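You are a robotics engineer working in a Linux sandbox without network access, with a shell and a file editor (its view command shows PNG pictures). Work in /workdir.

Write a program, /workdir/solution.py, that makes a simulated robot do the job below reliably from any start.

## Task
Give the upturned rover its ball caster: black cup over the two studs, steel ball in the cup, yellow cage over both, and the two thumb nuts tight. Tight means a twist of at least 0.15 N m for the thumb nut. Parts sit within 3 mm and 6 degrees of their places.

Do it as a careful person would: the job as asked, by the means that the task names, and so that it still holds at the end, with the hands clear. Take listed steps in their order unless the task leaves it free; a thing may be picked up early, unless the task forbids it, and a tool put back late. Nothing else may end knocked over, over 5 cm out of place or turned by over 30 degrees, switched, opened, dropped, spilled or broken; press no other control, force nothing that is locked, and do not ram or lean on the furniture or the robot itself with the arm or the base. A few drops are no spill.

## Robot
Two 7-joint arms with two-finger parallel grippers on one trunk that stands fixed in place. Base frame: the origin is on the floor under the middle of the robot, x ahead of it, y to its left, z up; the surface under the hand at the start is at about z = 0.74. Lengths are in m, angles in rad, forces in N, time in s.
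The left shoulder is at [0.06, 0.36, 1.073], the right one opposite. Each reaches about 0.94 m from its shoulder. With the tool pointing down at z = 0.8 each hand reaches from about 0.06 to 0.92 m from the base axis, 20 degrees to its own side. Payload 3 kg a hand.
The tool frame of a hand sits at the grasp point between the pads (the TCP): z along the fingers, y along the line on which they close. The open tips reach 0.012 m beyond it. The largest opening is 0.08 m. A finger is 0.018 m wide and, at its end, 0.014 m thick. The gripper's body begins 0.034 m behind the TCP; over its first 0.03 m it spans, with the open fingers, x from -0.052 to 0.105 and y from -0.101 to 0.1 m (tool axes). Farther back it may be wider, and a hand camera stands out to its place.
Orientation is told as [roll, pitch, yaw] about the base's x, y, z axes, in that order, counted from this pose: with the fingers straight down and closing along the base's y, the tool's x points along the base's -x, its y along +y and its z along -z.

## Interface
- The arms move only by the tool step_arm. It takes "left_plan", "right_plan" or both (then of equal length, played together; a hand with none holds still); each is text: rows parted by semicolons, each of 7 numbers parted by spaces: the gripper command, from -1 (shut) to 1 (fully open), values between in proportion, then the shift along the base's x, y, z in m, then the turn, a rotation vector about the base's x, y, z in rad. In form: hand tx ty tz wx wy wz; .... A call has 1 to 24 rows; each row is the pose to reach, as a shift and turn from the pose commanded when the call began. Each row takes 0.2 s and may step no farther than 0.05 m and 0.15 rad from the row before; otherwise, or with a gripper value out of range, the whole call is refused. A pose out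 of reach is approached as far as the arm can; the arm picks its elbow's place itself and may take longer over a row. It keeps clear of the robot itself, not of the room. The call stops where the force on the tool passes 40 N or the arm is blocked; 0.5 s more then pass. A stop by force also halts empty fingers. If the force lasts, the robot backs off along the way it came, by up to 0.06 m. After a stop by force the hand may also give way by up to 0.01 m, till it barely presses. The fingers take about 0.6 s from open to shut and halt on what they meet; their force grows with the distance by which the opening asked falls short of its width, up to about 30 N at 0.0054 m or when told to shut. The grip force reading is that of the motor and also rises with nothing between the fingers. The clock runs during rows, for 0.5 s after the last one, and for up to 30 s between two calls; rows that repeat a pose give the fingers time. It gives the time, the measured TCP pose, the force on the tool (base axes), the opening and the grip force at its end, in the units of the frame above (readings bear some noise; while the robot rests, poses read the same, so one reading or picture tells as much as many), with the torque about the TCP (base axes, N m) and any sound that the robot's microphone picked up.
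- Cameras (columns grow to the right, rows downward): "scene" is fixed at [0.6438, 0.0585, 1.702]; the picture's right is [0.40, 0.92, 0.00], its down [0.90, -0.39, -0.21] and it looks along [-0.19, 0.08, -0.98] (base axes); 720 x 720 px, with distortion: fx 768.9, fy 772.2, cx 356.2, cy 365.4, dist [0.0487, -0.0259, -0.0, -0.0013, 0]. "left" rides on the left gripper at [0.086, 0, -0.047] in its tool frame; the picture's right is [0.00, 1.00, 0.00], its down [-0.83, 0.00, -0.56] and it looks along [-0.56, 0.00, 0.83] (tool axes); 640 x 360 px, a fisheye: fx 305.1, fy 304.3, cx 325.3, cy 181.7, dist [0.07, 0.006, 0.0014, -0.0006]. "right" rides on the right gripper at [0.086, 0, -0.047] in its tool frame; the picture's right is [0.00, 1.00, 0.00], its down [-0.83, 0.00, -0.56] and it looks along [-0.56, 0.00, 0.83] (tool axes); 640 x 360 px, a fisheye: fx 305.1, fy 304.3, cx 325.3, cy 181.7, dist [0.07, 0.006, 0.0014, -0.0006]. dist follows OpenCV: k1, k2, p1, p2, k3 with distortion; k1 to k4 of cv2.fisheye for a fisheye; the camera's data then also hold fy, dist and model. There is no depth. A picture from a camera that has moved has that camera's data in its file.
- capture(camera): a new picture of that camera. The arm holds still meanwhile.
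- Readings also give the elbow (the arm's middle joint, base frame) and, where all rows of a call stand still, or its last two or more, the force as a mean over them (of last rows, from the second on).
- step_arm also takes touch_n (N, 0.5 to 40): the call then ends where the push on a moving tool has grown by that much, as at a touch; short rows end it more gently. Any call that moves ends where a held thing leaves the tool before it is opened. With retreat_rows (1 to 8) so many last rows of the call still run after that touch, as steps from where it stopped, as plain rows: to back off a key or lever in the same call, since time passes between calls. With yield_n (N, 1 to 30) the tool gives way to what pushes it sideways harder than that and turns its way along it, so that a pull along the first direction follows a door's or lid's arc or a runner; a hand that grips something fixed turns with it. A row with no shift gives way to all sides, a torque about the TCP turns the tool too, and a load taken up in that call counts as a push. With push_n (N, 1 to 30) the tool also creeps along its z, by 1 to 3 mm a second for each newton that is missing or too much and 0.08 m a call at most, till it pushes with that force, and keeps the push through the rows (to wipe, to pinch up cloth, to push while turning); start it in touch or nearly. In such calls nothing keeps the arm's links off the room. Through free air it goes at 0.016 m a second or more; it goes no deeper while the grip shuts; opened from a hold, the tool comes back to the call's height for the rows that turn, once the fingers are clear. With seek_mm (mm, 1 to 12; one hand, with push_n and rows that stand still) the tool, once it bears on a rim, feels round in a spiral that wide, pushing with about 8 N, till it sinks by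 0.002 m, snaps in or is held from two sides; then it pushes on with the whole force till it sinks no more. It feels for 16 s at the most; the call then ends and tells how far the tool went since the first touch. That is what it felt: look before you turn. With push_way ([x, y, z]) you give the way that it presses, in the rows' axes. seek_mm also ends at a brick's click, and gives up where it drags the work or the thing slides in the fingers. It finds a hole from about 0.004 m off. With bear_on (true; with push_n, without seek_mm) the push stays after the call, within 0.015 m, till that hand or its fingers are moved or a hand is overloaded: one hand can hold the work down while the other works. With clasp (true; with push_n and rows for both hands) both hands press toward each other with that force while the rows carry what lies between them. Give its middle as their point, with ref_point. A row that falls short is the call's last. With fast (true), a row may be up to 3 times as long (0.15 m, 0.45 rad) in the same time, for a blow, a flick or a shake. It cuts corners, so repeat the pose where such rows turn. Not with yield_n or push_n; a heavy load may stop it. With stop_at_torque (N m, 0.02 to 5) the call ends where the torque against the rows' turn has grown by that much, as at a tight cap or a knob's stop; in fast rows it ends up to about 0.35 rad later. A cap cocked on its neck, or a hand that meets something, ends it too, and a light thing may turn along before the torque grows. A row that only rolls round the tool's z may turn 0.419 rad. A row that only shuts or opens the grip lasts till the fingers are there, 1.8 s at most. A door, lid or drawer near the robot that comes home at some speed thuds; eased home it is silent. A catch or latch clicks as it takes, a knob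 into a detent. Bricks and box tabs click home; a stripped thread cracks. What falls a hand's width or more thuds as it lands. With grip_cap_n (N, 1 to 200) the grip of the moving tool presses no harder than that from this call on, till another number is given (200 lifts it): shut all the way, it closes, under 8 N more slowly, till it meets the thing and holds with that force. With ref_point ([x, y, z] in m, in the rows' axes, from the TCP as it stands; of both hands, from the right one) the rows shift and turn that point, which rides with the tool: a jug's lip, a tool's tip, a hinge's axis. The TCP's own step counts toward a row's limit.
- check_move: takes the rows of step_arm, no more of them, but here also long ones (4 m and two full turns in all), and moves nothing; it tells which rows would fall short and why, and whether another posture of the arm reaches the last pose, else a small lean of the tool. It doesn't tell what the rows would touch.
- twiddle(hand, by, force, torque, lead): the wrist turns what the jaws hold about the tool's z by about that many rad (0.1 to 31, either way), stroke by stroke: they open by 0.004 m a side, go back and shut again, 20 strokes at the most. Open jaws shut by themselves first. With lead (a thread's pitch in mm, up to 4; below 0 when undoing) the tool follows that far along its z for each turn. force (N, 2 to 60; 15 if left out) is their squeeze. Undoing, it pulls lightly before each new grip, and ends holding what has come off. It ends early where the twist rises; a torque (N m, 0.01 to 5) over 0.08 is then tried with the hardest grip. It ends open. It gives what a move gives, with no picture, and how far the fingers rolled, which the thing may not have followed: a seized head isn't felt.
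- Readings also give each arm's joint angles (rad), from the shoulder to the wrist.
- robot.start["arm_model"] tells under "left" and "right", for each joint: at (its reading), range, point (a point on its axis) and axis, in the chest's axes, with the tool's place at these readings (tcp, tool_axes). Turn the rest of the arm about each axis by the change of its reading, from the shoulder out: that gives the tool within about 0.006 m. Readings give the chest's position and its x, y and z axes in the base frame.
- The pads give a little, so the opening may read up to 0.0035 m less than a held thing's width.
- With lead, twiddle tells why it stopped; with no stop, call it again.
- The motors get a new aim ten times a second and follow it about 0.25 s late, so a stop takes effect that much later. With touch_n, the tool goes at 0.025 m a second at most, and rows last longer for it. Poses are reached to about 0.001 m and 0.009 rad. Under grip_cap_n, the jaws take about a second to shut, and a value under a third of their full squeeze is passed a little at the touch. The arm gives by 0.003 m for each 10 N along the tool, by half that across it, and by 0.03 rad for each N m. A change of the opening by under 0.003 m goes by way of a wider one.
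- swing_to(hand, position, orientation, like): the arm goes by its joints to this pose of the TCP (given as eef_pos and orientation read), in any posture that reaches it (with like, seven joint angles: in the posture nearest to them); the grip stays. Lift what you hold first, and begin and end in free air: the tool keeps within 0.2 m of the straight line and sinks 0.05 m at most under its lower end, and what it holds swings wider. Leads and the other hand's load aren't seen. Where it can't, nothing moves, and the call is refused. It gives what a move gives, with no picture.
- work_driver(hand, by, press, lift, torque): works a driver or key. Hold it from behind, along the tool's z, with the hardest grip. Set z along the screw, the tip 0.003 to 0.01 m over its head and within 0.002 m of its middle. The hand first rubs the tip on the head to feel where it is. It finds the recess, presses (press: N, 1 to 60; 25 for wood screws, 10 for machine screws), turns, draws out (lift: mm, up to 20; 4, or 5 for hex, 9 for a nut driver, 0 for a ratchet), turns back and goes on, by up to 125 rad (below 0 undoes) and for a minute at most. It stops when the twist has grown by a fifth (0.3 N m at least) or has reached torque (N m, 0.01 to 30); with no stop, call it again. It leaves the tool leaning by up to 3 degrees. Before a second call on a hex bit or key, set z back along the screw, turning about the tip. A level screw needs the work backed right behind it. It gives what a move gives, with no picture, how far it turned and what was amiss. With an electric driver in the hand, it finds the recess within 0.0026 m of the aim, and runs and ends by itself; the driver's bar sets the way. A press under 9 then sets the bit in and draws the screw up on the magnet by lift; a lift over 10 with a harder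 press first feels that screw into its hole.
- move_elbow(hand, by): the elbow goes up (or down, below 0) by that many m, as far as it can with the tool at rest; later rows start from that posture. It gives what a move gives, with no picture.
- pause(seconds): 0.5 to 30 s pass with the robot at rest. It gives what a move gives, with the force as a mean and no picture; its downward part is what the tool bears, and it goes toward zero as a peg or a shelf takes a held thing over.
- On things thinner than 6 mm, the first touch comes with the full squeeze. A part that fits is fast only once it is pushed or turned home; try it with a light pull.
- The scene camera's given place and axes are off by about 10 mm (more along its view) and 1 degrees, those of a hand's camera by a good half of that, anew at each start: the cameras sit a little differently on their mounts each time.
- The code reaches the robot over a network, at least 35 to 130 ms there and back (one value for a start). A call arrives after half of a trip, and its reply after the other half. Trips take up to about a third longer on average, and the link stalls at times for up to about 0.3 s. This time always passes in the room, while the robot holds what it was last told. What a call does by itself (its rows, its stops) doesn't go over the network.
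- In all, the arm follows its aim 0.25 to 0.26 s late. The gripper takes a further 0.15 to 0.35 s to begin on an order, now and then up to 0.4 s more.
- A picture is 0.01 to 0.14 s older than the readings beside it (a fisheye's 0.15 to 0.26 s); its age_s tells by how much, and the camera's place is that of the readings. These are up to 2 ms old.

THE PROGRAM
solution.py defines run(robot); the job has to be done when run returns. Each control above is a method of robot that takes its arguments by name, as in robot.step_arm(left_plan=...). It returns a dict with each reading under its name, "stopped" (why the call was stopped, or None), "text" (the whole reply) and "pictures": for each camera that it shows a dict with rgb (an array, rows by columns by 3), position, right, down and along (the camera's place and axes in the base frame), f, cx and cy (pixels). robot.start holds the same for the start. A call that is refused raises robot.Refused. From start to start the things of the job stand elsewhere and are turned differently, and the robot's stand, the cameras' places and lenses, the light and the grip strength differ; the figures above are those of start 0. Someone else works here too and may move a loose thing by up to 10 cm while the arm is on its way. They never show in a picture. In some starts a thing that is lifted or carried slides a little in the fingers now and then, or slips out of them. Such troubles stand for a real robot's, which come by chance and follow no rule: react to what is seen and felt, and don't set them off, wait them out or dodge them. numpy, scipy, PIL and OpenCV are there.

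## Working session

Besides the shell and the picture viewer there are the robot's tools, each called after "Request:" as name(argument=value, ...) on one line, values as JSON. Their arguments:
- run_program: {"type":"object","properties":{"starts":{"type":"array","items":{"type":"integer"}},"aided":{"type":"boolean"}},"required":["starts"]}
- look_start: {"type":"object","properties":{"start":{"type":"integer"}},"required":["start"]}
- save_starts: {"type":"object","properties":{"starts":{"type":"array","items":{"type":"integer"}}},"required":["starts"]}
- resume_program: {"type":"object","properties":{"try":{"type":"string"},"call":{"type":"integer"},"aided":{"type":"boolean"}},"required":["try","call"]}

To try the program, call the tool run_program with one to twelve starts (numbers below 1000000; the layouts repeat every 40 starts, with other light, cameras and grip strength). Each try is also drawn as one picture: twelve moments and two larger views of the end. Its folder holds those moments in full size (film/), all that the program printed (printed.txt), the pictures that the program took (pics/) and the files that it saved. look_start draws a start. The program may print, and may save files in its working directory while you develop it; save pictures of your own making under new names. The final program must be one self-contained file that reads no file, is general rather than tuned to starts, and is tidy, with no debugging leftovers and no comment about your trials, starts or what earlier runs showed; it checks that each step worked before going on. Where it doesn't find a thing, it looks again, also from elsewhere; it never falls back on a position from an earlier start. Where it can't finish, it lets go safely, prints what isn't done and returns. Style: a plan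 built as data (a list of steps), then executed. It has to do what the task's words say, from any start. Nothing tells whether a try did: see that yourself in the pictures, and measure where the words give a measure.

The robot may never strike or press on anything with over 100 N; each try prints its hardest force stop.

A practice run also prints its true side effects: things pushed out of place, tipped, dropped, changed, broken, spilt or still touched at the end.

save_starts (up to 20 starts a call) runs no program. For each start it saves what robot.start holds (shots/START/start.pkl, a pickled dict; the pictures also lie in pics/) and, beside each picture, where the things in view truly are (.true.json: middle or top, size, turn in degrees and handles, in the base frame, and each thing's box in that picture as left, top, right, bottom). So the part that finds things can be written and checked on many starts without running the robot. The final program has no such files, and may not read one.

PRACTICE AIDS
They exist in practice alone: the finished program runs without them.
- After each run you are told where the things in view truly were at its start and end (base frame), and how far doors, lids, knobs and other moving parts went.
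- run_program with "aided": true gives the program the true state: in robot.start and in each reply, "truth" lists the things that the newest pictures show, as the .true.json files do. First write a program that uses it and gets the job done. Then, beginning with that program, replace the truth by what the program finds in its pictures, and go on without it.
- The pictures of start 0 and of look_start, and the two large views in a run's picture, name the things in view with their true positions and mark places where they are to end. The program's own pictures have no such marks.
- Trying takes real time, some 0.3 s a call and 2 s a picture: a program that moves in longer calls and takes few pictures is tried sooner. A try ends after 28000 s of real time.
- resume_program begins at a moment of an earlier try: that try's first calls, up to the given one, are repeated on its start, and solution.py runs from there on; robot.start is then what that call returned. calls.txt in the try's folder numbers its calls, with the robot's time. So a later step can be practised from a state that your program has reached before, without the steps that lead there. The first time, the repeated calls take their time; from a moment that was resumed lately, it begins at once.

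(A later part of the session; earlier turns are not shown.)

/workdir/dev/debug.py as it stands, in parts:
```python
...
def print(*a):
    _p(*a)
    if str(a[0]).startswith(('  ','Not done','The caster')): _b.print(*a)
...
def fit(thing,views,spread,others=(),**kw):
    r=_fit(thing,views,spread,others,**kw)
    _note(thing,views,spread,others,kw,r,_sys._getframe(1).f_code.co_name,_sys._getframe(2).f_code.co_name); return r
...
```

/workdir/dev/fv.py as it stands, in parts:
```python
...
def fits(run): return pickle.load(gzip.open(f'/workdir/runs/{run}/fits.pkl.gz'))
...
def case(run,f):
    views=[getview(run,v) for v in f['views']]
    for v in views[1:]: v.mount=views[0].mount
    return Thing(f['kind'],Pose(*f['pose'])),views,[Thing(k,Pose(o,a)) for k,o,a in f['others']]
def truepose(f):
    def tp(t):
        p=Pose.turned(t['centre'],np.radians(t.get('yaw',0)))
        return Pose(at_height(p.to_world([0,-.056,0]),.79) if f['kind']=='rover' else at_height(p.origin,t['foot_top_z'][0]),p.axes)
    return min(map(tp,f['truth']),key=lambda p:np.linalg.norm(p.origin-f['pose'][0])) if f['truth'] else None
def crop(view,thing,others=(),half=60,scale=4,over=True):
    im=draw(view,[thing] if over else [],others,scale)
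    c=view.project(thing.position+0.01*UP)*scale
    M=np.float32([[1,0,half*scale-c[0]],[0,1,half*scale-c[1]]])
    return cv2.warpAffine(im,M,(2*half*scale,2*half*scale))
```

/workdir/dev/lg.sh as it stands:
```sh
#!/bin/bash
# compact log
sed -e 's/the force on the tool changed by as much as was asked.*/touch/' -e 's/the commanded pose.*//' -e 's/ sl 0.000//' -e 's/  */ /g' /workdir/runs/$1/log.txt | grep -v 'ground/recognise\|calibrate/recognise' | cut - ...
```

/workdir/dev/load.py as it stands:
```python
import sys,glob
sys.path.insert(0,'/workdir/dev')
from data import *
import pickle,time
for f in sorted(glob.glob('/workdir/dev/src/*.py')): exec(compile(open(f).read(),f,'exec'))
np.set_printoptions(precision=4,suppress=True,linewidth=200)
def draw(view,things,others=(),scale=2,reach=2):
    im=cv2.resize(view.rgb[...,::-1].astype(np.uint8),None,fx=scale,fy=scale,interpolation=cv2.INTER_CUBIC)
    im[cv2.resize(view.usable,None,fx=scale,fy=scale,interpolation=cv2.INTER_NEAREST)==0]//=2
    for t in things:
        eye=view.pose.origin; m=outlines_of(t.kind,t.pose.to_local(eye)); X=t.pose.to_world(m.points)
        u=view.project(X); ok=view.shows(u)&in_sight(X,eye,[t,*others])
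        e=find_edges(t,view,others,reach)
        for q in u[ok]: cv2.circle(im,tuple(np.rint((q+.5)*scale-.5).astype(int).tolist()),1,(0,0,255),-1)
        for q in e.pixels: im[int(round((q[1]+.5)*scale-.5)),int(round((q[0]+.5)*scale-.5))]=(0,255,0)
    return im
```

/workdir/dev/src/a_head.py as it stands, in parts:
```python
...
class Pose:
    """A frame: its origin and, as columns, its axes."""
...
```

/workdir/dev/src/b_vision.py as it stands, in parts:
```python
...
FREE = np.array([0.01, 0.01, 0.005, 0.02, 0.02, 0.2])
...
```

Request:
run_program(starts=[0,1,3,8,10,16,17,18], aided=true)

```text
start 0: the program ran to its end; ended at 257 s after 154 calls; force stops 0; side effects: caster ball on the floor; caster nut0 on the floor; picture: runs/016_start0/film.png
truly, at the start (base frame, m): upturned rover middle [0.606, 0.011, 0.787], turned -80.0 degrees; caster cup middle [0.638, 0.35, 0.757], turned -90.0 degrees; steel ball middle [0.719, 0.167, 0.753], turned -4.0 degrees; caster cage middle [0.548, 0.35, 0.763], turned -90.0 degrees; thumb nut middle [0.483, 0.36, 0.746], turned -106.0 degrees; thumb nut middle [0.524, 0.154, 0.746], turned -86.0 degrees; caster parts board middle [0.59, 0.31, 0.745], turned -90.0 degrees; model wheel middle [0.794, -0.05, 0.755], turned -58.0 degrees; nine-hole beam middle [0.76, -0.21, 0.745], turned -28.0 degrees; wheels tray middle [0.82, -0.05, 0.76], turned -90.0 degrees; model wheel middle [0.846, -0.11, 0.755], turned -62.0 degrees
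truly, at the end (base frame, m): upturned rover middle [0.606, 0.011, 0.787], turned -80.0 degrees; caster cup middle [0.572, 0.117, 0.782], turned -80.0 degrees; steel ball middle [0.244, -0.088, 0.013], turned -165.0 degrees; caster cage middle [0.541, 0.246, 0.77], turned -87.0 degrees; thumb nut middle [0.573, 0.207, 0.751], turned 86.0 degrees; nine-hole beam middle [0.76, -0.21, 0.745], turned -28.0 degrees; model wheel middle [0.794, -0.05, 0.755], turned -58.0 degrees; model wheel middle [0.846, -0.11, 0.755], turned -62.0 degrees; wheels tray middle [0.82, -0.05, 0.76], turned -90.0 degrees; thirty-six-tooth gear middle [0.79, -0.29, 0.743], turned -90.0 degrees; model wheel middle [0.846, 0.01, 0.755], turned -52.0 degrees; thirty-six-tooth gear middle [0.78, 0.111, 0.747], turned -78.0 degrees; caster parts board middle [0.59, 0.31, 0.745], turned -90.0 degrees; rechargeable battery middle [0.992, -0.086, 0.769], turned -150.0 degrees; generator crank middle [0.863, -0.45, 0.823], turned to -0.0 degrees (shut 0.0, open 360.0); rechargeable battery middle [0.992, -0.05, 0.769], turned -65.0 degrees
truly, parts that move: main mouse second button slides from 0 (shut) to 1 (open) mm: -0 at the start, -0 to -0 on the way, -0 at the end; generator crank turns from 0 (shut) to 360 (open) degrees: -0 at the start, -0 to -0 on the way, -0 at the end; kitchen scale tare button slides from 0 (shut) to 2 (open) mm: -0 at the start, -0 to -0 on the way, -0 at the end; generator pinion turns from 0 (shut) to 360 (open) degrees: 0 at the start, 0 to 0 on the way, 0 at the end; tower power button slides from 0 (shut) to 2 (open) mm: -0 at the start, -0 to -0 on the way, -0 at the end

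start 1: the program ran to its end; ended at 607 s after 360 calls; force stops 0; side effects: caster ball on the floor; picture: runs/016_start1/film.png
truly, at the start (base frame, m): upturned rover middle [0.653, -0.093, 0.787], turned -93.0 degrees; caster cup middle [0.705, 0.344, 0.757], turned -88.0 degrees; steel ball middle [0.662, 0.205, 0.758], turned -69.0 degrees; caster cage middle [0.615, 0.342, 0.763], turned -88.0 degrees; thumb nut middle [0.53, 0.355, 0.746], turned -179.0 degrees; thumb nut middle [0.754, 0.111, 0.746], turned 133.0 degrees; caster parts board middle [0.658, 0.303, 0.745], turned -88.0 degrees; nine-hole beam middle [0.81, -0.21, 0.745], turned -28.0 degrees; memory stick middle [0.784, 0.484, 0.744], turned -70.0 degrees
truly, at the end (base frame, m): upturned rover middle [0.682, -0.183, 0.787], turned -93.0 degrees; caster cup middle [0.627, -0.178, 0.812], turned -93.0 degrees; steel ball middle [0.246, 0.018, 0.013], turned 8.0 degrees; caster cage middle [0.616, 0.16, 0.766], turned -84.0 degrees; thumb nut middle [0.658, 0.023, 0.752], turned -78.0 degrees; nine-hole beam middle [0.81, -0.21, 0.745], turned -28.0 degrees; model wheel middle [0.844, -0.05, 0.755], turned -58.0 degrees; wheels tray middle [0.87, -0.05, 0.76], turned -90.0 degrees; model wheel middle [0.896, -0.11, 0.755], turned -62.0 degrees; thirty-six-tooth gear middle [0.84, -0.29, 0.743], turned -90.0 degrees; model wheel middle [0.896, 0.01, 0.755], turned -52.0 degrees; thirty-six-tooth gear middle [0.83, 0.111, 0.747], turned -78.0 degrees; generator crank middle [0.913, -0.45, 0.823], turned to -0.0 degrees (shut 0.0, open 360.0)
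truly, parts that move: main mouse second button slides from 0 (shut) to 1 (open) mm: -0 at the start, -0 to -0 on the way, -0 at the end; generator crank turns from 0 (shut) to 360 (open) degrees: -0 at the start, -0 to -0 on the way, -0 at the end; generator pinion turns from 0 (shut) to 360 (open) degrees: 0 at the start, 0 to 0 on the way, 0 at the end; top drawer slides from 0 (shut) to 380 (open) mm: 0 at the start, 0 to 0 on the way, 0 at the end; kitchen scale tare button slides from 0 (shut) to 2 (open) mm: -0 at the start, -0 to -0 on the way, -0 at the end

start 3: the program ran to its end; ended at 486 s after 281 calls; force stops 0; side effects: caster ball was dropped, not set down; caster nut0 was dropped, not set down; caster nut1 was dropped, not set down; picture: runs/016_start3/film.png
truly, at the start (base frame, m): upturned rover middle [0.603, -0.108, 0.787], turned -163.0 degrees; caster cup middle [0.638, 0.2, 0.757], turned -90.0 degrees; steel ball middle [0.536, 0.102, 0.758], turned 52.0 degrees; caster cage middle [0.548, 0.2, 0.763], turned -90.0 degrees; thumb nut middle [0.71, 0.22, 0.746], turned -135.0 degrees; thumb nut middle [0.471, 0.093, 0.746], turned -44.0 degrees; eject button middle [0.741, 0.471, 1.014], slid to -0.0 (shut 0.0, open 0.002); disc tray middle [0.808, 0.532, 1.036], slid to 0.0 (shut 0.0, open 0.14); programming lead plug middle [0.732, 0.569, 0.968], turned -90.0 degrees; caster parts board middle [0.59, 0.16, 0.745], turned -90.0 degrees; model wheel middle [0.794, -0.2, 0.755], turned -58.0 degrees; memory stick middle [0.734, 0.334, 0.744], turned -70.0 degrees; fifteen-hole beam middle [0.778, 0.234, 0.749], turned -88.0 degrees; tower power button middle [0.741, 0.53, 0.854], slid to -0.0 (shut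 0.0, open 0.002); wheels tray middle [0.82, -0.2, 0.76], turned -90.0 degrees; eleven-hole beam middle [0.806, 0.24, 0.749], turned -91.0 degrees
truly, at the end (base frame, m): upturned rover middle [0.631, -0.274, 0.787], turned -163.0 degrees; caster cup middle [0.638, 0.2, 0.757], turned -90.0 degrees; steel ball middle [0.608, -0.185, 0.753], turned 126.0 degrees; caster cage middle [0.577, 0.002, 0.765], turned -130.0 degrees; thumb nut middle [0.562, -0.213, 0.796], turned -25.0 degrees; thumb nut middle [0.495, 0.068, 0.753], turned -79.0 degrees; main mouse middle [0.616, 0.524, 0.761], turned -48.0 degrees; hard mouse pad middle [0.587, 0.543, 0.741], turned -87.0 degrees; main mouse second button middle [0.646, 0.531, 0.767], slid to -0.0 (shut 0.0, open 0.001); tower power button middle [0.741, 0.53, 0.854], slid to -0.0 (shut 0.0, open 0.002)
truly, parts that move: eject button slides from 0 (shut) to 2 (open) mm: -0 at the start, -0 to -0 on the way, -0 at the end; disc tray slides from 0 (shut) to 140 (open) mm: 0 at the start, 0 to 0 on the way, 0 at the end; tower power button slides from 0 (shut) to 2 (open) mm: -0 at the start, -0 to -0 on the way, -0 at the end; main mouse main button slides from 0 (shut) to 1 (open) mm: -0 at the start, -0 to -0 on the way, -0 at the end; main mouse wheel turns from 0 (shut) to 360 (open) degrees: -0 at the start, -0 to -0 on the way, -0 at the end; main mouse second button slides from 0 (shut) to 1 (open) mm: -0 at the start, -0 to -0 on the way, -0 at the end; generator crank turns from 0 (shut) to 360 (open) degrees: -0 at the start, -0 to -0 on the way, -0 at the end

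start 8: the program ran to its end; ended at 647 s after 380 calls; force stops 0; side effects: none; picture: runs/016_start8/film.png
truly, at the start (base frame, m): upturned rover middle [0.662, -0.184, 0.787], turned 110.0 degrees; caster cup middle [0.668, 0.194, 0.757], turned -101.0 degrees; steel ball middle [0.758, 0.139, 0.753], turned 58.0 degrees; caster cage middle [0.598, 0.2, 0.763], turned -90.0 degrees; thumb nut middle [0.528, 0.224, 0.746], turned 151.0 degrees; thumb nut middle [0.757, -0.019, 0.746], turned -92.0 degrees; caster parts board middle [0.64, 0.16, 0.745], turned -90.0 degrees; eject button middle [0.791, 0.471, 1.014], slid to -0.0 (shut 0.0, open 0.002); fifteen-hole beam middle [0.828, 0.234, 0.749], turned -88.0 degrees; memory stick middle [0.784, 0.334, 0.744], turned -70.0 degrees; forty-tooth gear middle [0.83, 0.079, 0.747], turned -126.0 degrees; eleven-hole beam middle [0.856, 0.24, 0.749], turned -91.0 degrees; beams tray middle [0.87, 0.24, 0.76], turned -90.0 degrees; twenty-four-tooth gear middle [0.83, 0.02, 0.747], turned -50.0 degrees; thirteen-hole beam middle [0.884, 0.249, 0.749], turned -91.0 degrees; gears tray middle [0.86, 0.02, 0.76], turned -90.0 degrees
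truly, at the end (base frame, m): upturned rover middle [0.651, -0.398, 0.787], turned 109.0 degrees; caster cup middle [0.784, -0.318, 0.76], turned -87.0 degrees; steel ball middle [0.721, -0.198, 0.753], turned 90.0 degrees; caster cage middle [0.783, -0.148, 0.758], turned 91.0 degrees; thumb nut middle [0.721, -0.429, 0.814], turned -85.0 degrees; thumb nut middle [0.664, -0.35, 0.796], turned -23.0 degrees; main mouse middle [0.666, 0.524, 0.761], turned -48.0 degrees; hard mouse pad middle [0.637, 0.543, 0.741], turned -87.0 degrees; main mouse main button middle [0.676, 0.553, 0.767], slid to -0.0 (shut 0.0, open 0.001)
truly, parts that move: eject button slides from 0 (shut) to 2 (open) mm: -0 at the start, -0 to -0 on the way, -0 at the end; main mouse second button slides from 0 (shut) to 1 (open) mm: -0 at the start, -0 to -0 on the way, -0 at the end; main mouse wheel turns from 0 (shut) to 360 (open) degrees: -0 at the start, -0 to -0 on the way, -0 at the end; tower power button slides from 0 (shut) to 2 (open) mm: -0 at the start, -0 to -0 on the way, -0 at the end; main mouse main button slides from 0 (shut) to 1 (open) mm: -0 at the start, -0 to -0 on the way, -0 at the end; generator crank turns from 0 (shut) to 360 (open) degrees: -0 at the start, -0 to -0 on the way, -0 at the end; kitchen scale tare button slides from 0 (shut) to 2 (open) mm: -0 at the start, -0 to -0 on the way, -0 at the end; generator pinion turns from 0 (shut) to 360 (open) degrees: 0 at the start, 0 to 0 on the way, 0 at the end
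  the hand touched something beside the cup; choosing another grasp
  the hand touched something beside the cup; choosing another grasp
  the hand touched something beside the cup; choosing another grasp

start 10: the program ran to its end; ended at 604 s after 320 calls; force stops 0; side effects: caster ball was dropped, not set down; caster nut1 was dropped, not set down; picture: runs/016_start10/film.png
truly, at the start (base frame, m): upturned rover middle [0.69, -0.197, 0.787], turned 92.0 degrees; caster cup middle [0.688, 0.159, 0.757], turned -90.0 degrees; steel ball middle [0.543, -0.055, 0.753], turned 116.0 degrees; caster cage middle [0.598, 0.158, 0.763], turned -90.0 degrees; thumb nut middle [0.547, -0.187, 0.746], turned -111.0 degrees; thumb nut middle [0.65, -0.058, 0.746], turned 118.0 degrees; caster parts board middle [0.64, 0.119, 0.745], turned -90.0 degrees; nine-hole beam middle [0.81, -0.41, 0.745], turned -28.0 degrees; thirty-six-tooth gear middle [0.84, -0.49, 0.743], turned -90.0 degrees; forty-tooth gear middle [0.83, 0.029, 0.747], turned -126.0 degrees; twenty-four-tooth gear middle [0.83, -0.03, 0.747], turned -50.0 degrees
truly, at the end (base frame, m): upturned rover middle [0.658, -0.264, 0.787], turned 93.0 degrees; caster cup middle [0.787, -0.272, 0.758], turned -90.0 degrees; caster cage middle [0.709, -0.212, 0.808], turned -131.0 degrees; thumb nut middle [0.671, -0.302, 0.796], turned -36.0 degrees; thumb nut middle [0.697, -0.041, 0.746], turned -9.0 degrees; memory stick middle [0.784, 0.284, 0.744], turned -70.0 degrees; fifteen-hole beam middle [0.828, 0.184, 0.749], turned -88.0 degrees; eleven-hole beam middle [0.856, 0.19, 0.749], turned -91.0 degrees; beams tray middle [0.87, 0.19, 0.76], turned -90.0 degrees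; thirteen-hole beam middle [0.884, 0.199, 0.749], turned -91.0 degrees; seven-hole beam middle [0.912, 0.192, 0.749], turned -93.0 degrees; tower power button middle [0.791, 0.48, 0.854], slid to -0.0 (shut 0.0, open 0.002); caster parts board middle [0.67, 0.127, 0.745], turned -93.0 degrees; forty-tooth gear middle [0.832, 0.028, 0.747], turned -124.0 degrees; twenty-tooth gear middle [0.892, 0.03, 0.747], turned -109.0 degrees; main mouse second button middle [0.696, 0.481, 0.767], slid to -0.0 (shut 0.0, open 0.001)
truly, parts that move: main mouse main button slides from 0 (shut) to 1 (open) mm: -0 at the start, -0 to -0 on the way, -0 at the end; main mouse second button slides from 0 (shut) to 1 (open) mm: -0 at the start, -0 to -0 on the way, -0 at the end; main mouse wheel turns from 0 (shut) to 360 (open) degrees: -0 at the start, -0 to -0 on the way, -0 at the end; tower power button slides from 0 (shut) to 2 (open) mm: -0 at the start, -0 to -0 on the way, -0 at the end; eject button slides from 0 (shut) to 2 (open) mm: -0 at the start, -0 to -0 on the way, -0 at the end; disc tray slides from 0 (shut) to 140 (open) mm: 0 at the start, 0 to 0 on the way, 0 at the end
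  the hand touched something beside the nut; choosing another grasp

start 16: the program ran to its end; ended at 358 s after 202 calls; force stops 0; side effects: none; picture: runs/016_start16/film.png
truly, at the start (base frame, m): upturned rover middle [0.632, -0.167, 0.787], turned 100.0 degrees; caster cup middle [0.755, 0.224, 0.752], turned 87.0 degrees; steel ball middle [0.505, 0.207, 0.753], turned -43.0 degrees; caster cage middle [0.651, 0.233, 0.763], turned 4.0 degrees; thumb nut middle [0.588, -0.013, 0.746], turned 121.0 degrees; thumb nut middle [0.652, -0.006, 0.746], turned -101.0 degrees; caster parts board middle [0.64, 0.21, 0.745], turned -90.0 degrees; eject button middle [0.791, 0.521, 1.014], slid to -0.0 (shut 0.0, open 0.002)
truly, at the end (base frame, m): upturned rover middle [0.632, -0.167, 0.787], turned 100.0 degrees; caster cup middle [0.686, -0.154, 0.826], turned 99.0 degrees; steel ball middle [0.643, -0.072, 0.753], turned 43.0 degrees; caster cage middle [0.633, 0.148, 0.763], turned 31.0 degrees; thumb nut middle [0.682, -0.18, 0.796], turned -104.0 degrees; thumb nut middle [0.663, -0.089, 0.746], turned -166.0 degrees; model wheel middle [0.844, -0.15, 0.755], turned -58.0 degrees; thirty-six-tooth gear middle [0.83, 0.011, 0.747], turned -78.0 degrees; wheels tray middle [0.87, -0.15, 0.76], turned -90.0 degrees; nine-hole beam middle [0.81, -0.31, 0.745], turned -28.0 degrees; model wheel middle [0.896, -0.09, 0.755], turned -52.0 degrees; twenty-four-tooth gear middle [0.83, 0.07, 0.747], turned -50.0 degrees; model wheel middle [0.896, -0.21, 0.755], turned -62.0 degrees; caster parts board middle [0.64, 0.21, 0.745], turned -90.0 degrees; gears tray middle [0.86, 0.07, 0.76], turned -90.0 degrees; forty-tooth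 gear middle [0.83, 0.129, 0.747], turned -126.0 degrees
truly, parts that move: eject button slides from 0 (shut) to 2 (open) mm: -0 at the start, -0 to -0 on the way, -0 at the end

start 17: the program ran to its end; ended at 481 s after 257 calls; force stops 0; side effects: caster ball on the floor; picture: runs/016_start17/film.png
truly, at the start (base frame, m): upturned rover middle [0.691, -0.193, 0.787], turned -76.0 degrees; caster cup middle [0.714, 0.279, 0.757], turned -93.0 degrees; steel ball middle [0.596, 0.189, 0.758], turned 175.0 degrees; caster cage middle [0.624, 0.284, 0.763], turned -93.0 degrees; thumb nut middle [0.642, 0.062, 0.746], turned -101.0 degrees; thumb nut middle [0.716, -0.003, 0.746], turned -158.0 degrees; caster parts board middle [0.664, 0.242, 0.745], turned -93.0 degrees; nine-hole beam middle [0.86, -0.31, 0.745], turned -28.0 degrees; forty-tooth gear middle [0.88, 0.129, 0.747], turned -126.0 degrees; fifteen-hole beam middle [0.878, 0.284, 0.749], turned -88.0 degrees; twenty-four-tooth gear middle [0.88, 0.07, 0.747], turned -50.0 degrees; eject button middle [0.841, 0.521, 1.014], slid to -0.0 (shut 0.0, open 0.002); thirty-six-tooth gear middle [0.89, -0.39, 0.743], turned -90.0 degrees; model wheel middle [0.894, -0.15, 0.755], turned -58.0 degrees; gears tray middle [0.91, 0.07, 0.76], turned -90.0 degrees; eleven-hole beam middle [0.906, 0.29, 0.749], turned -91.0 degrees
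truly, at the end (base frame, m): upturned rover middle [0.691, -0.193, 0.787], turned -76.0 degrees; caster cup middle [0.639, -0.023, 0.758], turned 124.0 degrees; steel ball middle [0.316, -0.046, 0.013], turned -45.0 degrees; caster cage middle [0.676, -0.202, 0.808], turned 111.0 degrees; thumb nut middle [0.642, 0.063, 0.746], turned -101.0 degrees; thumb nut middle [0.65, -0.239, 0.796], turned -139.0 degrees; model wheel middle [0.894, -0.15, 0.755], turned -58.0 degrees; wheels tray middle [0.92, -0.15, 0.76], turned -90.0 degrees; thirty-six-tooth gear middle [0.88, 0.011, 0.747], turned -78.0 degrees; nine-hole beam middle [0.86, -0.31, 0.745], turned -28.0 degrees; model wheel middle [0.946, -0.09, 0.755], turned -52.0 degrees; model wheel middle [0.946, -0.21, 0.755], turned -62.0 degrees; twenty-four-tooth gear middle [0.88, 0.07, 0.747], turned -50.0 degrees; gears tray middle [0.91, 0.07, 0.76], turned -90.0 degrees; thirty-six-tooth gear middle [0.89, -0.39, 0.743], turned -90.0 degrees
truly, parts that move: eject button slides from 0 (shut) to 2 (open) mm: -0 at the start, -0 to -0 on the way, -0 at the end; main mouse second button slides from 0 (shut) to 1 (open) mm: -0 at the start, -0 to -0 on the way, -0 at the end; tower power button slides from 0 (shut) to 2 (open) mm: -0 at the start, -0 to -0 on the way, -0 at the end; main mouse wheel turns from 0 (shut) to 360 (open) degrees: -0 at the start, -0 to -0 on the way, -0 at the end; top drawer slides from 0 (shut) to 380 (open) mm: 0 at the start, 0 to 0 on the way, 0 at the end; disc tray slides from 0 (shut) to 140 (open) mm: 0 at the start, 0 to 0 on the way, 0 at the end

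start 18: the program ran to its end; ended at 469 s after 262 calls; force stops 0; side effects: none; picture: runs/016_start18/film.png
truly, at the start (base frame, m): upturned rover middle [0.582, -0.136, 0.787], turned -157.0 degrees; caster cup middle [0.646, 0.201, 0.757], turned -91.0 degrees; steel ball middle [0.671, 0.094, 0.758], turned 148.0 degrees; caster cage middle [0.556, 0.203, 0.763], turned -91.0 degrees; thumb nut middle [0.472, 0.09, 0.746], turned 134.0 degrees; thumb nut middle [0.472, 0.281, 0.746], turned 8.0 degrees; caster parts board middle [0.598, 0.162, 0.745], turned -91.0 degrees; nine-hole beam middle [0.76, -0.36, 0.745], turned -28.0 degrees; fifteen-hole beam middle [0.778, 0.234, 0.749], turned -88.0 degrees; memory stick middle [0.734, 0.334, 0.744], turned -70.0 degrees; forty-tooth gear middle [0.78, 0.079, 0.747], turned -126.0 degrees; model wheel middle [0.794, -0.2, 0.755], turned -58.0 degrees; twenty-four-tooth gear middle [0.78, 0.02, 0.747], turned -50.0 degrees; eleven-hole beam middle [0.806, 0.24, 0.749], turned -91.0 degrees; wheels tray middle [0.82, -0.2, 0.76], turned -90.0 degrees; beams tray middle [0.82, 0.24, 0.76], turned -90.0 degrees
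truly, at the end (base frame, m): upturned rover middle [0.582, -0.136, 0.787], turned -157.0 degrees; caster cup middle [0.539, 0.046, 0.761], turned -56.0 degrees; steel ball middle [0.571, -0.071, 0.803], turned 46.0 degrees; caster cage middle [0.532, -0.031, 0.759], turned -139.0 degrees; thumb nut middle [0.608, -0.064, 0.814], turned -39.0 degrees; thumb nut middle [0.479, 0.299, 0.746], turned -10.0 degrees; main mouse middle [0.616, 0.524, 0.761], turned -48.0 degrees; hard mouse pad middle [0.587, 0.543, 0.741], turned -87.0 degrees; main mouse second button middle [0.646, 0.531, 0.767], slid to -0.0 (shut 0.0, open 0.001); tower power button middle [0.741, 0.53, 0.854], slid to -0.0 (shut 0.0, open 0.002)
truly, parts that move: main mouse main button slides from 0 (shut) to 1 (open) mm: -0 at the start, -0 to -0 on the way, -0 at the end; main mouse wheel turns from 0 (shut) to 360 (open) degrees: -0 at the start, -0 to -0 on the way, -0 at the end; main mouse second button slides from 0 (shut) to 1 (open) mm: -0 at the start, -0 to -0 on the way, -0 at the end; tower power button slides from 0 (shut) to 2 (open) mm: -0 at the start, -0 to -0 on the way, -0 at the end; disc tray slides from 0 (shut) to 140 (open) mm: 0 at the start, 0 to 0 on the way, 0 at the end
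  the hand touched something on its way down to the cup; choosing another grasp
  the hand touched something beside the cup; choosing another grasp
  the hand touched something beside the cup; choosing another grasp
```

```bash
cd /workdir/runs; grep -H "DROP\|SETBACK" 016_start*/log.txt | sed 's/016_start//; s/\/log.txt:/ /; s/DROP //' | sort -k3,3 -s | cut -c1-150
```

```text
0 109 ball 5/9 over rover (0.32, [0.244, -0.088, 0.013], 176, [-0.001, 0.026])
1 266 ball 1/14 over table (0.023, [0.65, 0.1, 0.753], 168, [0.737, 0.769])
1 326 ball 5/11 over rover (0.417, [0.246, 0.018, 0.013], 98, [-0.007, 0.032])
10 269 ball 14/24 over rover (0.429, [0.743, 0.224, 0.753], 119, [0.735, 0.771])
16 187 ball 6/14 over table (0.006, [0.643, -0.072, 0.753], 105, [0.732, 0.773])
17 201 ball 0/14 over table (0.174, [0.642, 0.261, 0.758], 120, [0.736, 0.779])
17 222 ball 19/24 over table (0.323, [0.316, -0.046, 0.013], 78, [-0.007, 0.033])
18 262 ball 11/15 over rover (0.018, [0.571, -0.071, 0.803], 149, [0.783, 0.822])
3 245 ball 1/15 over table (0.047, [0.554, 0.05, 0.758], 45, [0.738, 0.777])
3 263 ball 12/24 over table (0.012, [0.587, -0.101, 0.753], 47, [0.731, 0.774])
3 281 ball 0/6 over rover (0.005, [0.608, -0.185, 0.753], 116, [0.732, 0.774])
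8 340 ball 18/24 over table (0.02, [0.726, -0.128, 0.753], 41, [0.732, 0.774])
8 358 ball 2/24 over table (0.275, [0.753, 0.088, 0.753], 35, [0.732, 0.773])
8 380 ball 21/24 over table (0.007, [0.721, -0.198, 0.753], 23, [0.734, 0.771])
0 73 cage 2/12 over table (0.071, [0.541, 0.246, 0.77], 24, [0.745, 0.795])
1 189 cage 5/17 over table (0.078, [0.617, 0.141, 0.764], 6, [0.74, 0.789])
10 192 cage 1/15 over table (0.063, [0.617, 0.089, 0.763], 0, [0.745, 0.781])
10 210 cage 8/13 over rover (0.045, [0.692, -0.222, 0.817], 36, [0.79, 0.844])
17 126 cage 2/9 over rover (0.144, [0.599, -0.005, 0.758], 0, [0.74, 0.776])
17 144 cage 6/8 over rover (0.04, [0.676, -0.202, 0.808], 0, [0.79, 0.826])
18 124 cage 8/11 over rover (0.002, [0.56, -0.087, 0.836], 5, [0.812, 0.86])
3 212 cage 5/15 over table (0.061, [0.577, 0.002, 0.765], 6, [0.74, 0.789])
8 159 cage 16/23 over rover (0.09, [0.655, -0.125, 0.758], 0, [0.74, 0.776])
8 180 cage 16/18 over rover (0.004, [0.673, -0.26, 0.836], 4, [0.813, 0.859])
0 91 cup 7/13 over rover (0.086, [0.572, 0.117, 0.782], 29, [0.74, 0.825])
1 210 cup 9/18 over table (0.047, [0.627, -0.005, 0.752], 0, [0.74, 0.764])
1 229 cup 2/7 over rover (0.123, [0.578, -0.066, 0.752], 0, [0.74, 0.764])
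1 248 cup 6/8 over rover (0.004, [0.627, -0.178, 0.812], 9, [0.79, 0.834])
10 250 cup 13/15 over rover (0.074, [0.787, -0.272, 0.758], 108, [0.735, 0.782])
16 168 cup 8/11 over rover (0.003, [0.686, -0.154, 0.826], 0, [0.814, 0.838])
17 182 cup 6/12 over rover (0.117, [0.631, -0.064, 0.776], 22, [0.74, 0.813])
18 145 cup 1/17 over table (0.043, [0.633, 0.167, 0.757], 0, [0.745, 0.769])
18 166 cup 7/15 over rover (0.024, [0.58, -0.003, 0.752], 0, [0.74, 0.764])
18 243 cup 6/11 over rover (0.132, [0.539, 0.046, 0.761], 179, [0.748, 0.775])
8 234 cup 5/16 over table (0.031, [0.672, -0.13, 0.752], 0, [0.74, 0.764])
8 252 cup 20/24 over rover (0.093, [0.736, -0.154, 0.752], 0, [0.74, 0.764])
8 320 cup 8/13 over rover (0.101, [0.784, -0.319, 0.76], 7, [0.74, 0.779])
0 SETBACK no ball is to be seen
1 SETBACK no ball is to be seen
17 SETBACK no ball is to be seen
0 37 nut 2/5 over rover (0.158, [0.573, 0.207, 0.751], 180, [0.745, 0.758])
0 55 nut 11/14 over rover (1.531, [-0.266, -1.34, 0.006], 180, [0.0, 0.013])
1 51 nut 6/12 over rover (0.389, [0.53, 0.355, 0.746], 0, [0.74, 0.753])
1 76 nut 10/14 over rover (0.136, [0.681, 0.069, 0.746], 0, [0.74, 0.753])
1 97 nut 0/6 over rover (0.051, [0.657, 0.023, 0.752], 90, [0.74, 0.765])
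1 168 nut 9/13 over rover (0.024, [0.616, -0.21, 0.796], 180, [0.79, 0.803])
10 36 nut 8/14 over rover (0.029, [0.702, -0.235, 0.796], 0, [0.79, 0.803])
10 88 nut 0/14 over table (0.025, [0.621, 0.005, 0.751], 0, [0.745, 0.758])
10 138 nut 4/9 over rover (0.074, [0.71, -0.078, 0.746], 0, [0.74, 0.753])
10 174 nut 13/16 over rover (0.1, [0.671, -0.302, 0.796], 0, [0.79, 0.803])
16 70 nut 16/23 over rover (0.009, [0.682, -0.18, 0.796], 0, [0.79, 0.803])
16 89 nut 8/11 over rover (0.024, [0.663, -0.088, 0.746], 180, [0.74, 0.753])
17 85 nut 7/11 over rover (0.017, [0.65, -0.239, 0.796], 0, [0.79, 0.803])
18 54 nut 4/22 over table (0.008, [0.513, 0.041, 0.755], 0, [0.749, 0.762])
18 72 nut 6/18 over table (0.083, [0.511, 0.043, 0.755], 0, [0.749, 0.762])
18 90 nut 14/16 over rover (0.001, [0.608, -0.064, 0.814], 0, [0.808, 0.821])
3 50 nut 2/23 over table (0.254, [0.71, 0.22, 0.746], 0, [0.74, 0.753])
3 71 nut 13/21 over rover (0.026, [0.655, 0.027, 0.755], 0, [0.749, 0.762])
3 110 nut 3/7 over rover (0.154, [0.601, 0.034, 0.754], 14, [0.745, 0.764])
3 133 nut 7/23 over table (0.014, [0.573, -0.038, 0.746], 0, [0.74, 0.753])
3 154 nut 8/15 over rover (0.041, [0.557, -0.092, 0.746], 0, [0.74, 0.753])
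3 194 nut 3/7 over rover (0.022, [0.562, -0.213, 0.796], 0, [0.79, 0.803])
8 40 nut 1/12 over table (0.388, [0.528, 0.224, 0.746], 0, [0.74, 0.753])
8 61 nut 16/18 over rover (0.002, [0.732, -0.214, 0.814], 0, [0.808, 0.821])
8 138 nut 5/7 over rover (0.105, [0.693, -0.307, 0.814], 0, [0.808, 0.821])
10 SETBACK the ball is not where it was
16 SETBACK the right hand was stopped: stopped in row 4 (right hand): the held thing left the tool; the commanded pose is now the measured one
16 SETBACK the hand touched something on its way down to the motor
17 SETBACK the nut is not where it was
18 SETBACK the left hand was stopped: stopped in row 4 (left hand): the held thing left the tool; the commanded pose is now the measured one
3 SETBACK the cup is not where it was
```

```bash
cd /workdir/dev; ./lg.sh 016_start17 | grep -B8 -A1 "SETBACK the nut" ; echo; ./lg.sh 016_start3 | grep -B5 -A1 "SETBACK the cup"; echo;  ./lg.sh 016_start8 | grep -B4 "beside the cup" ; echo; ./lg.sh 016_start18 | grep -B4 "beside the cup\|way down to"; python3 - <<'E'
from fv import *
F=fits('015_start13'); ims=[]
for f in F:
    if f['kind']=='nut' and f['who']=='pick' and f['views'][-1][0] in('276l','346l','430l'):
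        th,vs,o=case('015_start13',f); th.pose=Pose(*f['out']); ims.append(crop(vs[-1],th,o,half=50,scale=3,over=False))
cv2.imwrite('/tmp/a.png',np.hstack(ims))
E
```

```text
 fit take_up/calibrate rover ['013r', '017r', '022r', '026r'] sup 0.83 at [ 0.6359 -0.2058 0.79 ] yaw -1.321 moved [ 0.7 1.1 -0. ] err [-0.7 0.7 -0. ] mount [ 0.001 0.003
 fit examine/recognise rover ['031r'] sup 0.85 at [ 0.6361 -0.2058 0.79 ] yaw -1.318 moved [1.4 1.1 0. ] err [-0.5 0.7 0. ]
 fit take_up/calibrate cage ['040l', '044l', '049l', '053l'] sup 0.83 at [0.6244 0.2846 0.7445] yaw 1.519 moved [2.9 3.4 2. ] err [ 0.4 0.6 -0.5] mount [ 0.0055 -0.0001 -
 fit examine/recognise nut ['057l'] sup 0.72 at [ 0.7163 -0.0024 0.7417] yaw -0.000 moved [-0.4 0.3 -0.8] err [0.3 0.6 1.7]
 fit fetch/rover_in rover ['057l'] sup 0.85 at [ 0.6379 -0.2048 0.79 ] yaw -1.326 moved [ 1.7 1. -0. ] err [ 1.2 1.7 -0. ]
 grasp #34 nut left cost 0.5 crowd 0.3 yaw -2.09 lean -0.00 direct True
 fit fetch/pick nut ['057l', '067l'] sup 0.00 at [ 0.7165 -0.0026 0.7409] yaw -0.000 moved [ 0.2 -0.2 -0.7] err [-84.5 -28.6 0.9]
SETBACK the nut is not where it was
 fit examine/recognise nut ['080r'] sup 0.92 at [0.8006 0.0273 0.7404] yaw -0.000 moved [ 2.2 1.1 -2.1] err [-0.4 1.3 0.4]

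DROP 212 cage 5/15 over table (0.061, [0.577, 0.002, 0.765], 6, [0.74, 0.789])
 fit examine/recognise cup ['364r'] sup 0.93 at [0.6373 0.2 0.7449] yaw 1.572 moved [-0.1 -0.7 2.4] err [-0.7 0. -0.1]
 grasp #215 cup left cost 4.0 crowd 0.0 yaw -1.57 lean -0.00 direct False
 set down at [ 0.5833 -0.0921 0.7625]
 fit fetch/pick cup ['364r', '381l'] sup 0.36 at [0.6385 0.1999 0.7449] yaw 1.573 moved [ 1.3 -0.2 0. ] err [ 0.5 -0.1 -0.1]
SETBACK the cup is not where it was
 grasp #230 ball right cost 0.3 crowd 0.2 yaw 0.52 lean -0.00 direct True

 fit fetch/rover_in rover ['420r'] sup 0.53 at [ 0.6758 -0.2566 0.79 ] yaw 1.880 moved [ 1.7 3.4 -0. ] err [0.9 2.1 0. ]
 grasp #255 cup right cost 4.4 crowd 2.4 yaw 1.69 lean -0.00 direct True
 fit fetch/pick cup ['420r', '429r'] sup 0.54 at [ 0.7353 -0.1534 0.7408] yaw -2.759 moved [-0.9 -0.2 1.2] err [-0.7 0.6 0.8]
 #261 t=432.3 ["stopped in row 4 (right hand): touch
 the hand touched something beside the cup; choosing another grasp
--
 fit fetch/rover_in rover ['437r'] sup 0.60 at [ 0.6762 -0.2564 0.79 ] yaw 1.870 moved [2. 3.7 0. ] err [1.2 1.4 0. ]
 grasp #265 cup right cost 7.8 crowd 2.8 yaw -1.45 lean -0.00 direct True
 fit fetch/pick cup ['437r', '446r'] sup 0.71 at [ 0.736 -0.1534 0.7399] yaw -2.762 moved [-0.3 -0.2 0.7] err [ 0. 0.6 -0.1]
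 #271 t=449.3 ["stopped in row 4 (right hand): touch
 the hand touched something beside the cup; choosing another grasp
--
 fit examine/recognise cup ['487r'] sup 0.79 at [ 0.7364 -0.1531 0.7397] yaw -2.763 moved [ 0.5 0.3 -2.8] err [ 0.4 0.9 -0.3]
 grasp #294 cup right cost 4.2 crowd 2.0 yaw -0.67 lean -0.00 direct True
 fit fetch/pick cup ['487r', '496r'] sup 0.79 at [ 0.7364 -0.1532 0.7397] yaw -2.763 moved [ 0. -0.1 0. ] err [ 0.4 0.8 -0.3]
 #300 t=499.0 ["stopped in row 4 (right hand): touch
 the hand touched something beside the cup; choosing another grasp

 fit examine/recognise cup ['287r'] sup 0.91 at [ 0.5797 -0.0028 0.7405] yaw -0.076 moved [ 1.6 -3.4 -2. ] err [-0.3 0.2 0.5]
 fit fetch/rover_in rover ['287r'] sup 0.67 at [ 0.5597 -0.0838 0.79 ] yaw -2.746 moved [-0.3 0.9 -0. ] err [-0.4 0.6 0. ]
 grasp #169 cup right cost 3.4 crowd 1.5 yaw 1.23 lean -0.00 direct True
 #171 t=294.8 ["stopped in row 17 (right hand): touch
 the hand touched something on its way down to the cup; choosing another grasp
--
 fit fetch/rover_in rover ['299r'] sup 0.62 at [ 0.5596 -0.0836 0.79 ] yaw -2.748 moved [-0.4 1.2 -0. ] err [-0.5 0.9 0. ]
 grasp #175 cup left cost 4.3 crowd 2.4 yaw -1.13 lean -0.00 direct True
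 fit fetch/pick cup ['299r', '313l'] sup 0.85 at [ 0.5803 -0.0024 0.7397] yaw -0.078 moved [ 0.7 0.2 -1. ] err [ 0.3 0.6 -0.3]
 #182 t=316.3 ["stopped in row 5 (left hand): touch
 the hand touched something beside the cup; choosing another grasp
--
 fit fetch/rover_in rover ['338l'] sup 0.73 at [ 0.5608 -0.084 0.79 ] yaw -2.749 moved [0.9 0.8 0. ] err [0.7 0.5 0. ]
 grasp #194 cup left cost 7.0 crowd 1.8 yaw -1.91 lean -0.00 direct True
 fit fetch/pick cup ['338l', '348l'] sup 0.83 at [ 0.5806 -0.0024 0.7395] yaw 3.065 moved [ 0.1 -0. -0.6] err [ 0.6 0.6 -0.5]
 #200 t=350.4 ["stopped in row 3 (left hand): touch
 the hand touched something beside the cup; choosing another grasp
```

View /tmp/a.png

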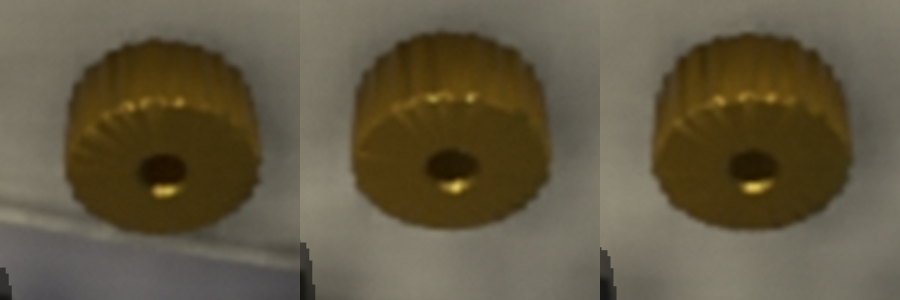

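```bash
cd /workdir/dev; python3 - <<'E'
from fv import *
F=fits('016_start3'); ims=[]
for f in F:
    if f['kind']=='cup' and f['who']=='pick':
        th,vs,o=case('016_start3',f); th.pose=Pose(*f['out'])
        for v in vs:
            t0=time.time(); r=fit(th,[v],FREE,o,reaches=(2,2)); print(r.support,time.time()-t0)
        ims.append(draw(vs[-1],[th],o,2)[:500,200:1100])
cv2.imwrite('/tmp/a.png',np.hstack(ims))
import collections
S=collections.defaultdict(list)
for d in sorted(glob.glob('/workdir/runs/01[456]_start*')):
    for f in fits(d.split('/')[-1]): S[f['kind'],f['who'],f['who2']].append(f['sup'])
for k,v in sorted(S.items()): print(k,len(v),np.round(np.sort(v)[:5],2),round(np.median(v),2))
E
```

```text
0.9288389513108615 0.013748407363891602
0.1618705035971223 0.0113525390625
('cage', 'calibrate', 'take_up') 18 [0.73 0.74 0.76 0.76 0.76] 0.77
('cage', 'measure_grip', 'line_up') 10 [0.83 0.84 0.84 0.86 0.92] 0.95
('cage', 'pick', 'fetch') 32 [0.59 0.59 0.6  0.65 0.66] 0.81
('cage', 'recognise', 'calibrate') 72 [0.55 0.57 0.73 0.75 0.77] 0.99
('cage', 'recognise', 'examine') 32 [0.86 0.91 0.92 0.92 0.92] 0.98
('cage', 'recognise', 'ground') 58 [0.77 0.79 0.8  0.81 0.81] 0.94
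('cage', 'shows_in_place', 'install') 10 [0.73 0.78 0.79 0.82 0.88] 0.88
('cup', 'measure_grip', 'line_up') 15 [0.75 0.78 0.79 0.82 0.83] 0.88
('cup', 'pick', 'fetch') 50 [0.01 0.36 0.45 0.47 0.54] 0.84
('cup', 'recognise', 'examine') 156 [0. 0. 0. 0. 0.] 0.31
('cup', 'recognise', 'ground') 26 [0.   0.74 0.75 0.81 0.83] 0.89
('cup', 'shows_in_place', 'install') 12 [0.74 0.74 0.78 0.79 0.8 ] 0.81
('nut', 'measure_grip', 'line_up') 27 [0.43 0.49 0.49 0.53 0.55] 0.58
('nut', 'pick', 'fetch') 69 [0.   0.45 0.54 0.54 0.55] 0.75
('nut', 'recognise', 'examine') 79 [0.36 0.39 0.63 0.68 0.71] 0.82
('nut', 'recognise', 'ground') 144 [0.29 0.64 0.64 0.64 0.64] 0.83
('rover', 'calibrate', 'take_up') 21 [0.56 0.72 0.72 0.72 0.73] 0.76
('rover', 'recognise', 'calibrate') 84 [0.39 0.4  0.43 0.6  0.6 ] 0.82
('rover', 'recognise', 'examine') 68 [0.59 0.72 0.72 0.73 0.74] 0.83
('rover', 'rover_in', 'fetch') 104 [0.45 0.52 0.52 0.53 0.53] 0.75
('rover', 'rover_in', 'trim_rover') 112 [0.63 0.67 0.67 0.69 0.7 ] 0.85
```

View /tmp/a.png

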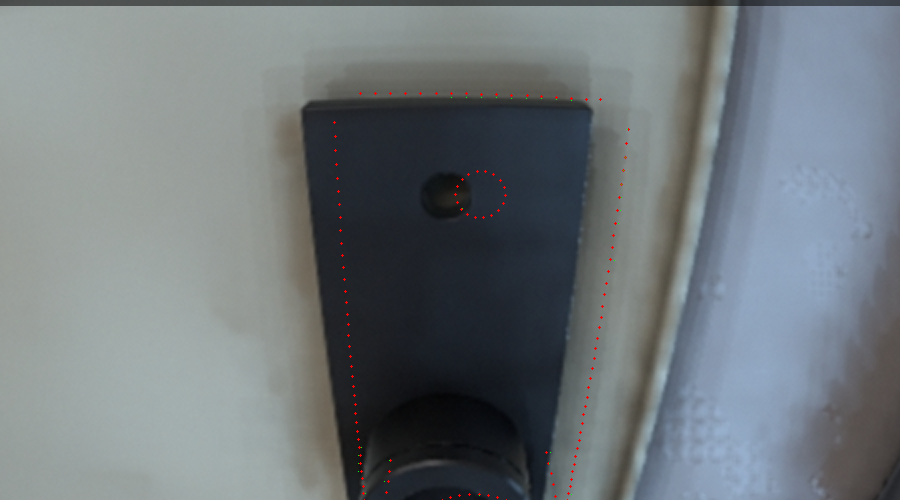

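```bash
cd /workdir/dev; sed -i 's/^    for v in views\[1:\]: v.mount=views\[0\].mount/    if f["who"]=="calibrate":\n        for v in views[1:]: v.mount=views[0].mount/' fv.py; python3 - <<'E'
from fv import *
import collections
S=collections.defaultdict(list)
for d in sorted(glob.glob('/workdir/runs/01[1-6]_start*')):
    try: F=fits(d.split('/')[-1])
    except Exception: continue
    for f in F:
        if f['who']=='recognise' and f['kind']!='rover':
            t=truepose(f)
            ok=t is not None and np.linalg.norm(t.origin-f['out'][0])<0.012
            S[f['kind'],f['who2'],ok].append(f['sup'])
for k,v in sorted(S.items()): print(k,len(v),np.round(np.sort(v)[:8],2) if k[2] else np.round(np.sort(v)[::-1][:24],2))
E
```

```text
('ball', 'examine', np.True_) 6 [0.3  0.36 0.4  0.44 0.44 1.  ]
('ball', 'ground', np.False_) 3 [0.27 0.24 0.18]
('ball', 'ground', np.True_) 3 [0.58 0.67 0.69]
('cage', 'calibrate', np.False_) 6 [1.   1.   0.98 0.97 0.95 0.73]
('cage', 'calibrate', np.True_) 82 [0.55 0.57 0.7  0.75 0.77 0.77 0.77 0.78]
('cage', 'examine', np.True_) 33 [0.86 0.91 0.92 0.92 0.92 0.93 0.94 0.94]
('cage', 'ground', np.False_) 2 [0.82 0.81]
('cage', 'ground', np.True_) 66 [0.77 0.79 0.8  0.81 0.81 0.83 0.83 0.84]
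('cup', 'examine', np.False_) 102 [1.   1.   1.   1.   1.   1.   0.94 0.83 0.75 0.49 0.48 0.48 0.43 0.43 0.43 0.42 0.42 0.38 0.33 0.33 0.33 0.33 0.33 0.32]
('cup', 'examine', np.True_) 60 [0.28 0.54 0.76 0.79 0.79 0.83 0.83 0.87]
('cup', 'ground', np.False_) 1 [0.]
('cup', 'ground', np.True_) 25 [0.74 0.75 0.81 0.83 0.84 0.84 0.84 0.85]
('nut', 'examine', np.True_) 85 [0.36 0.39 0.63 0.68 0.71 0.72 0.72 0.72]
('nut', 'ground', np.True_) 151 [0.29 0.64 0.64 0.64 0.64 0.67 0.68 0.68]
```

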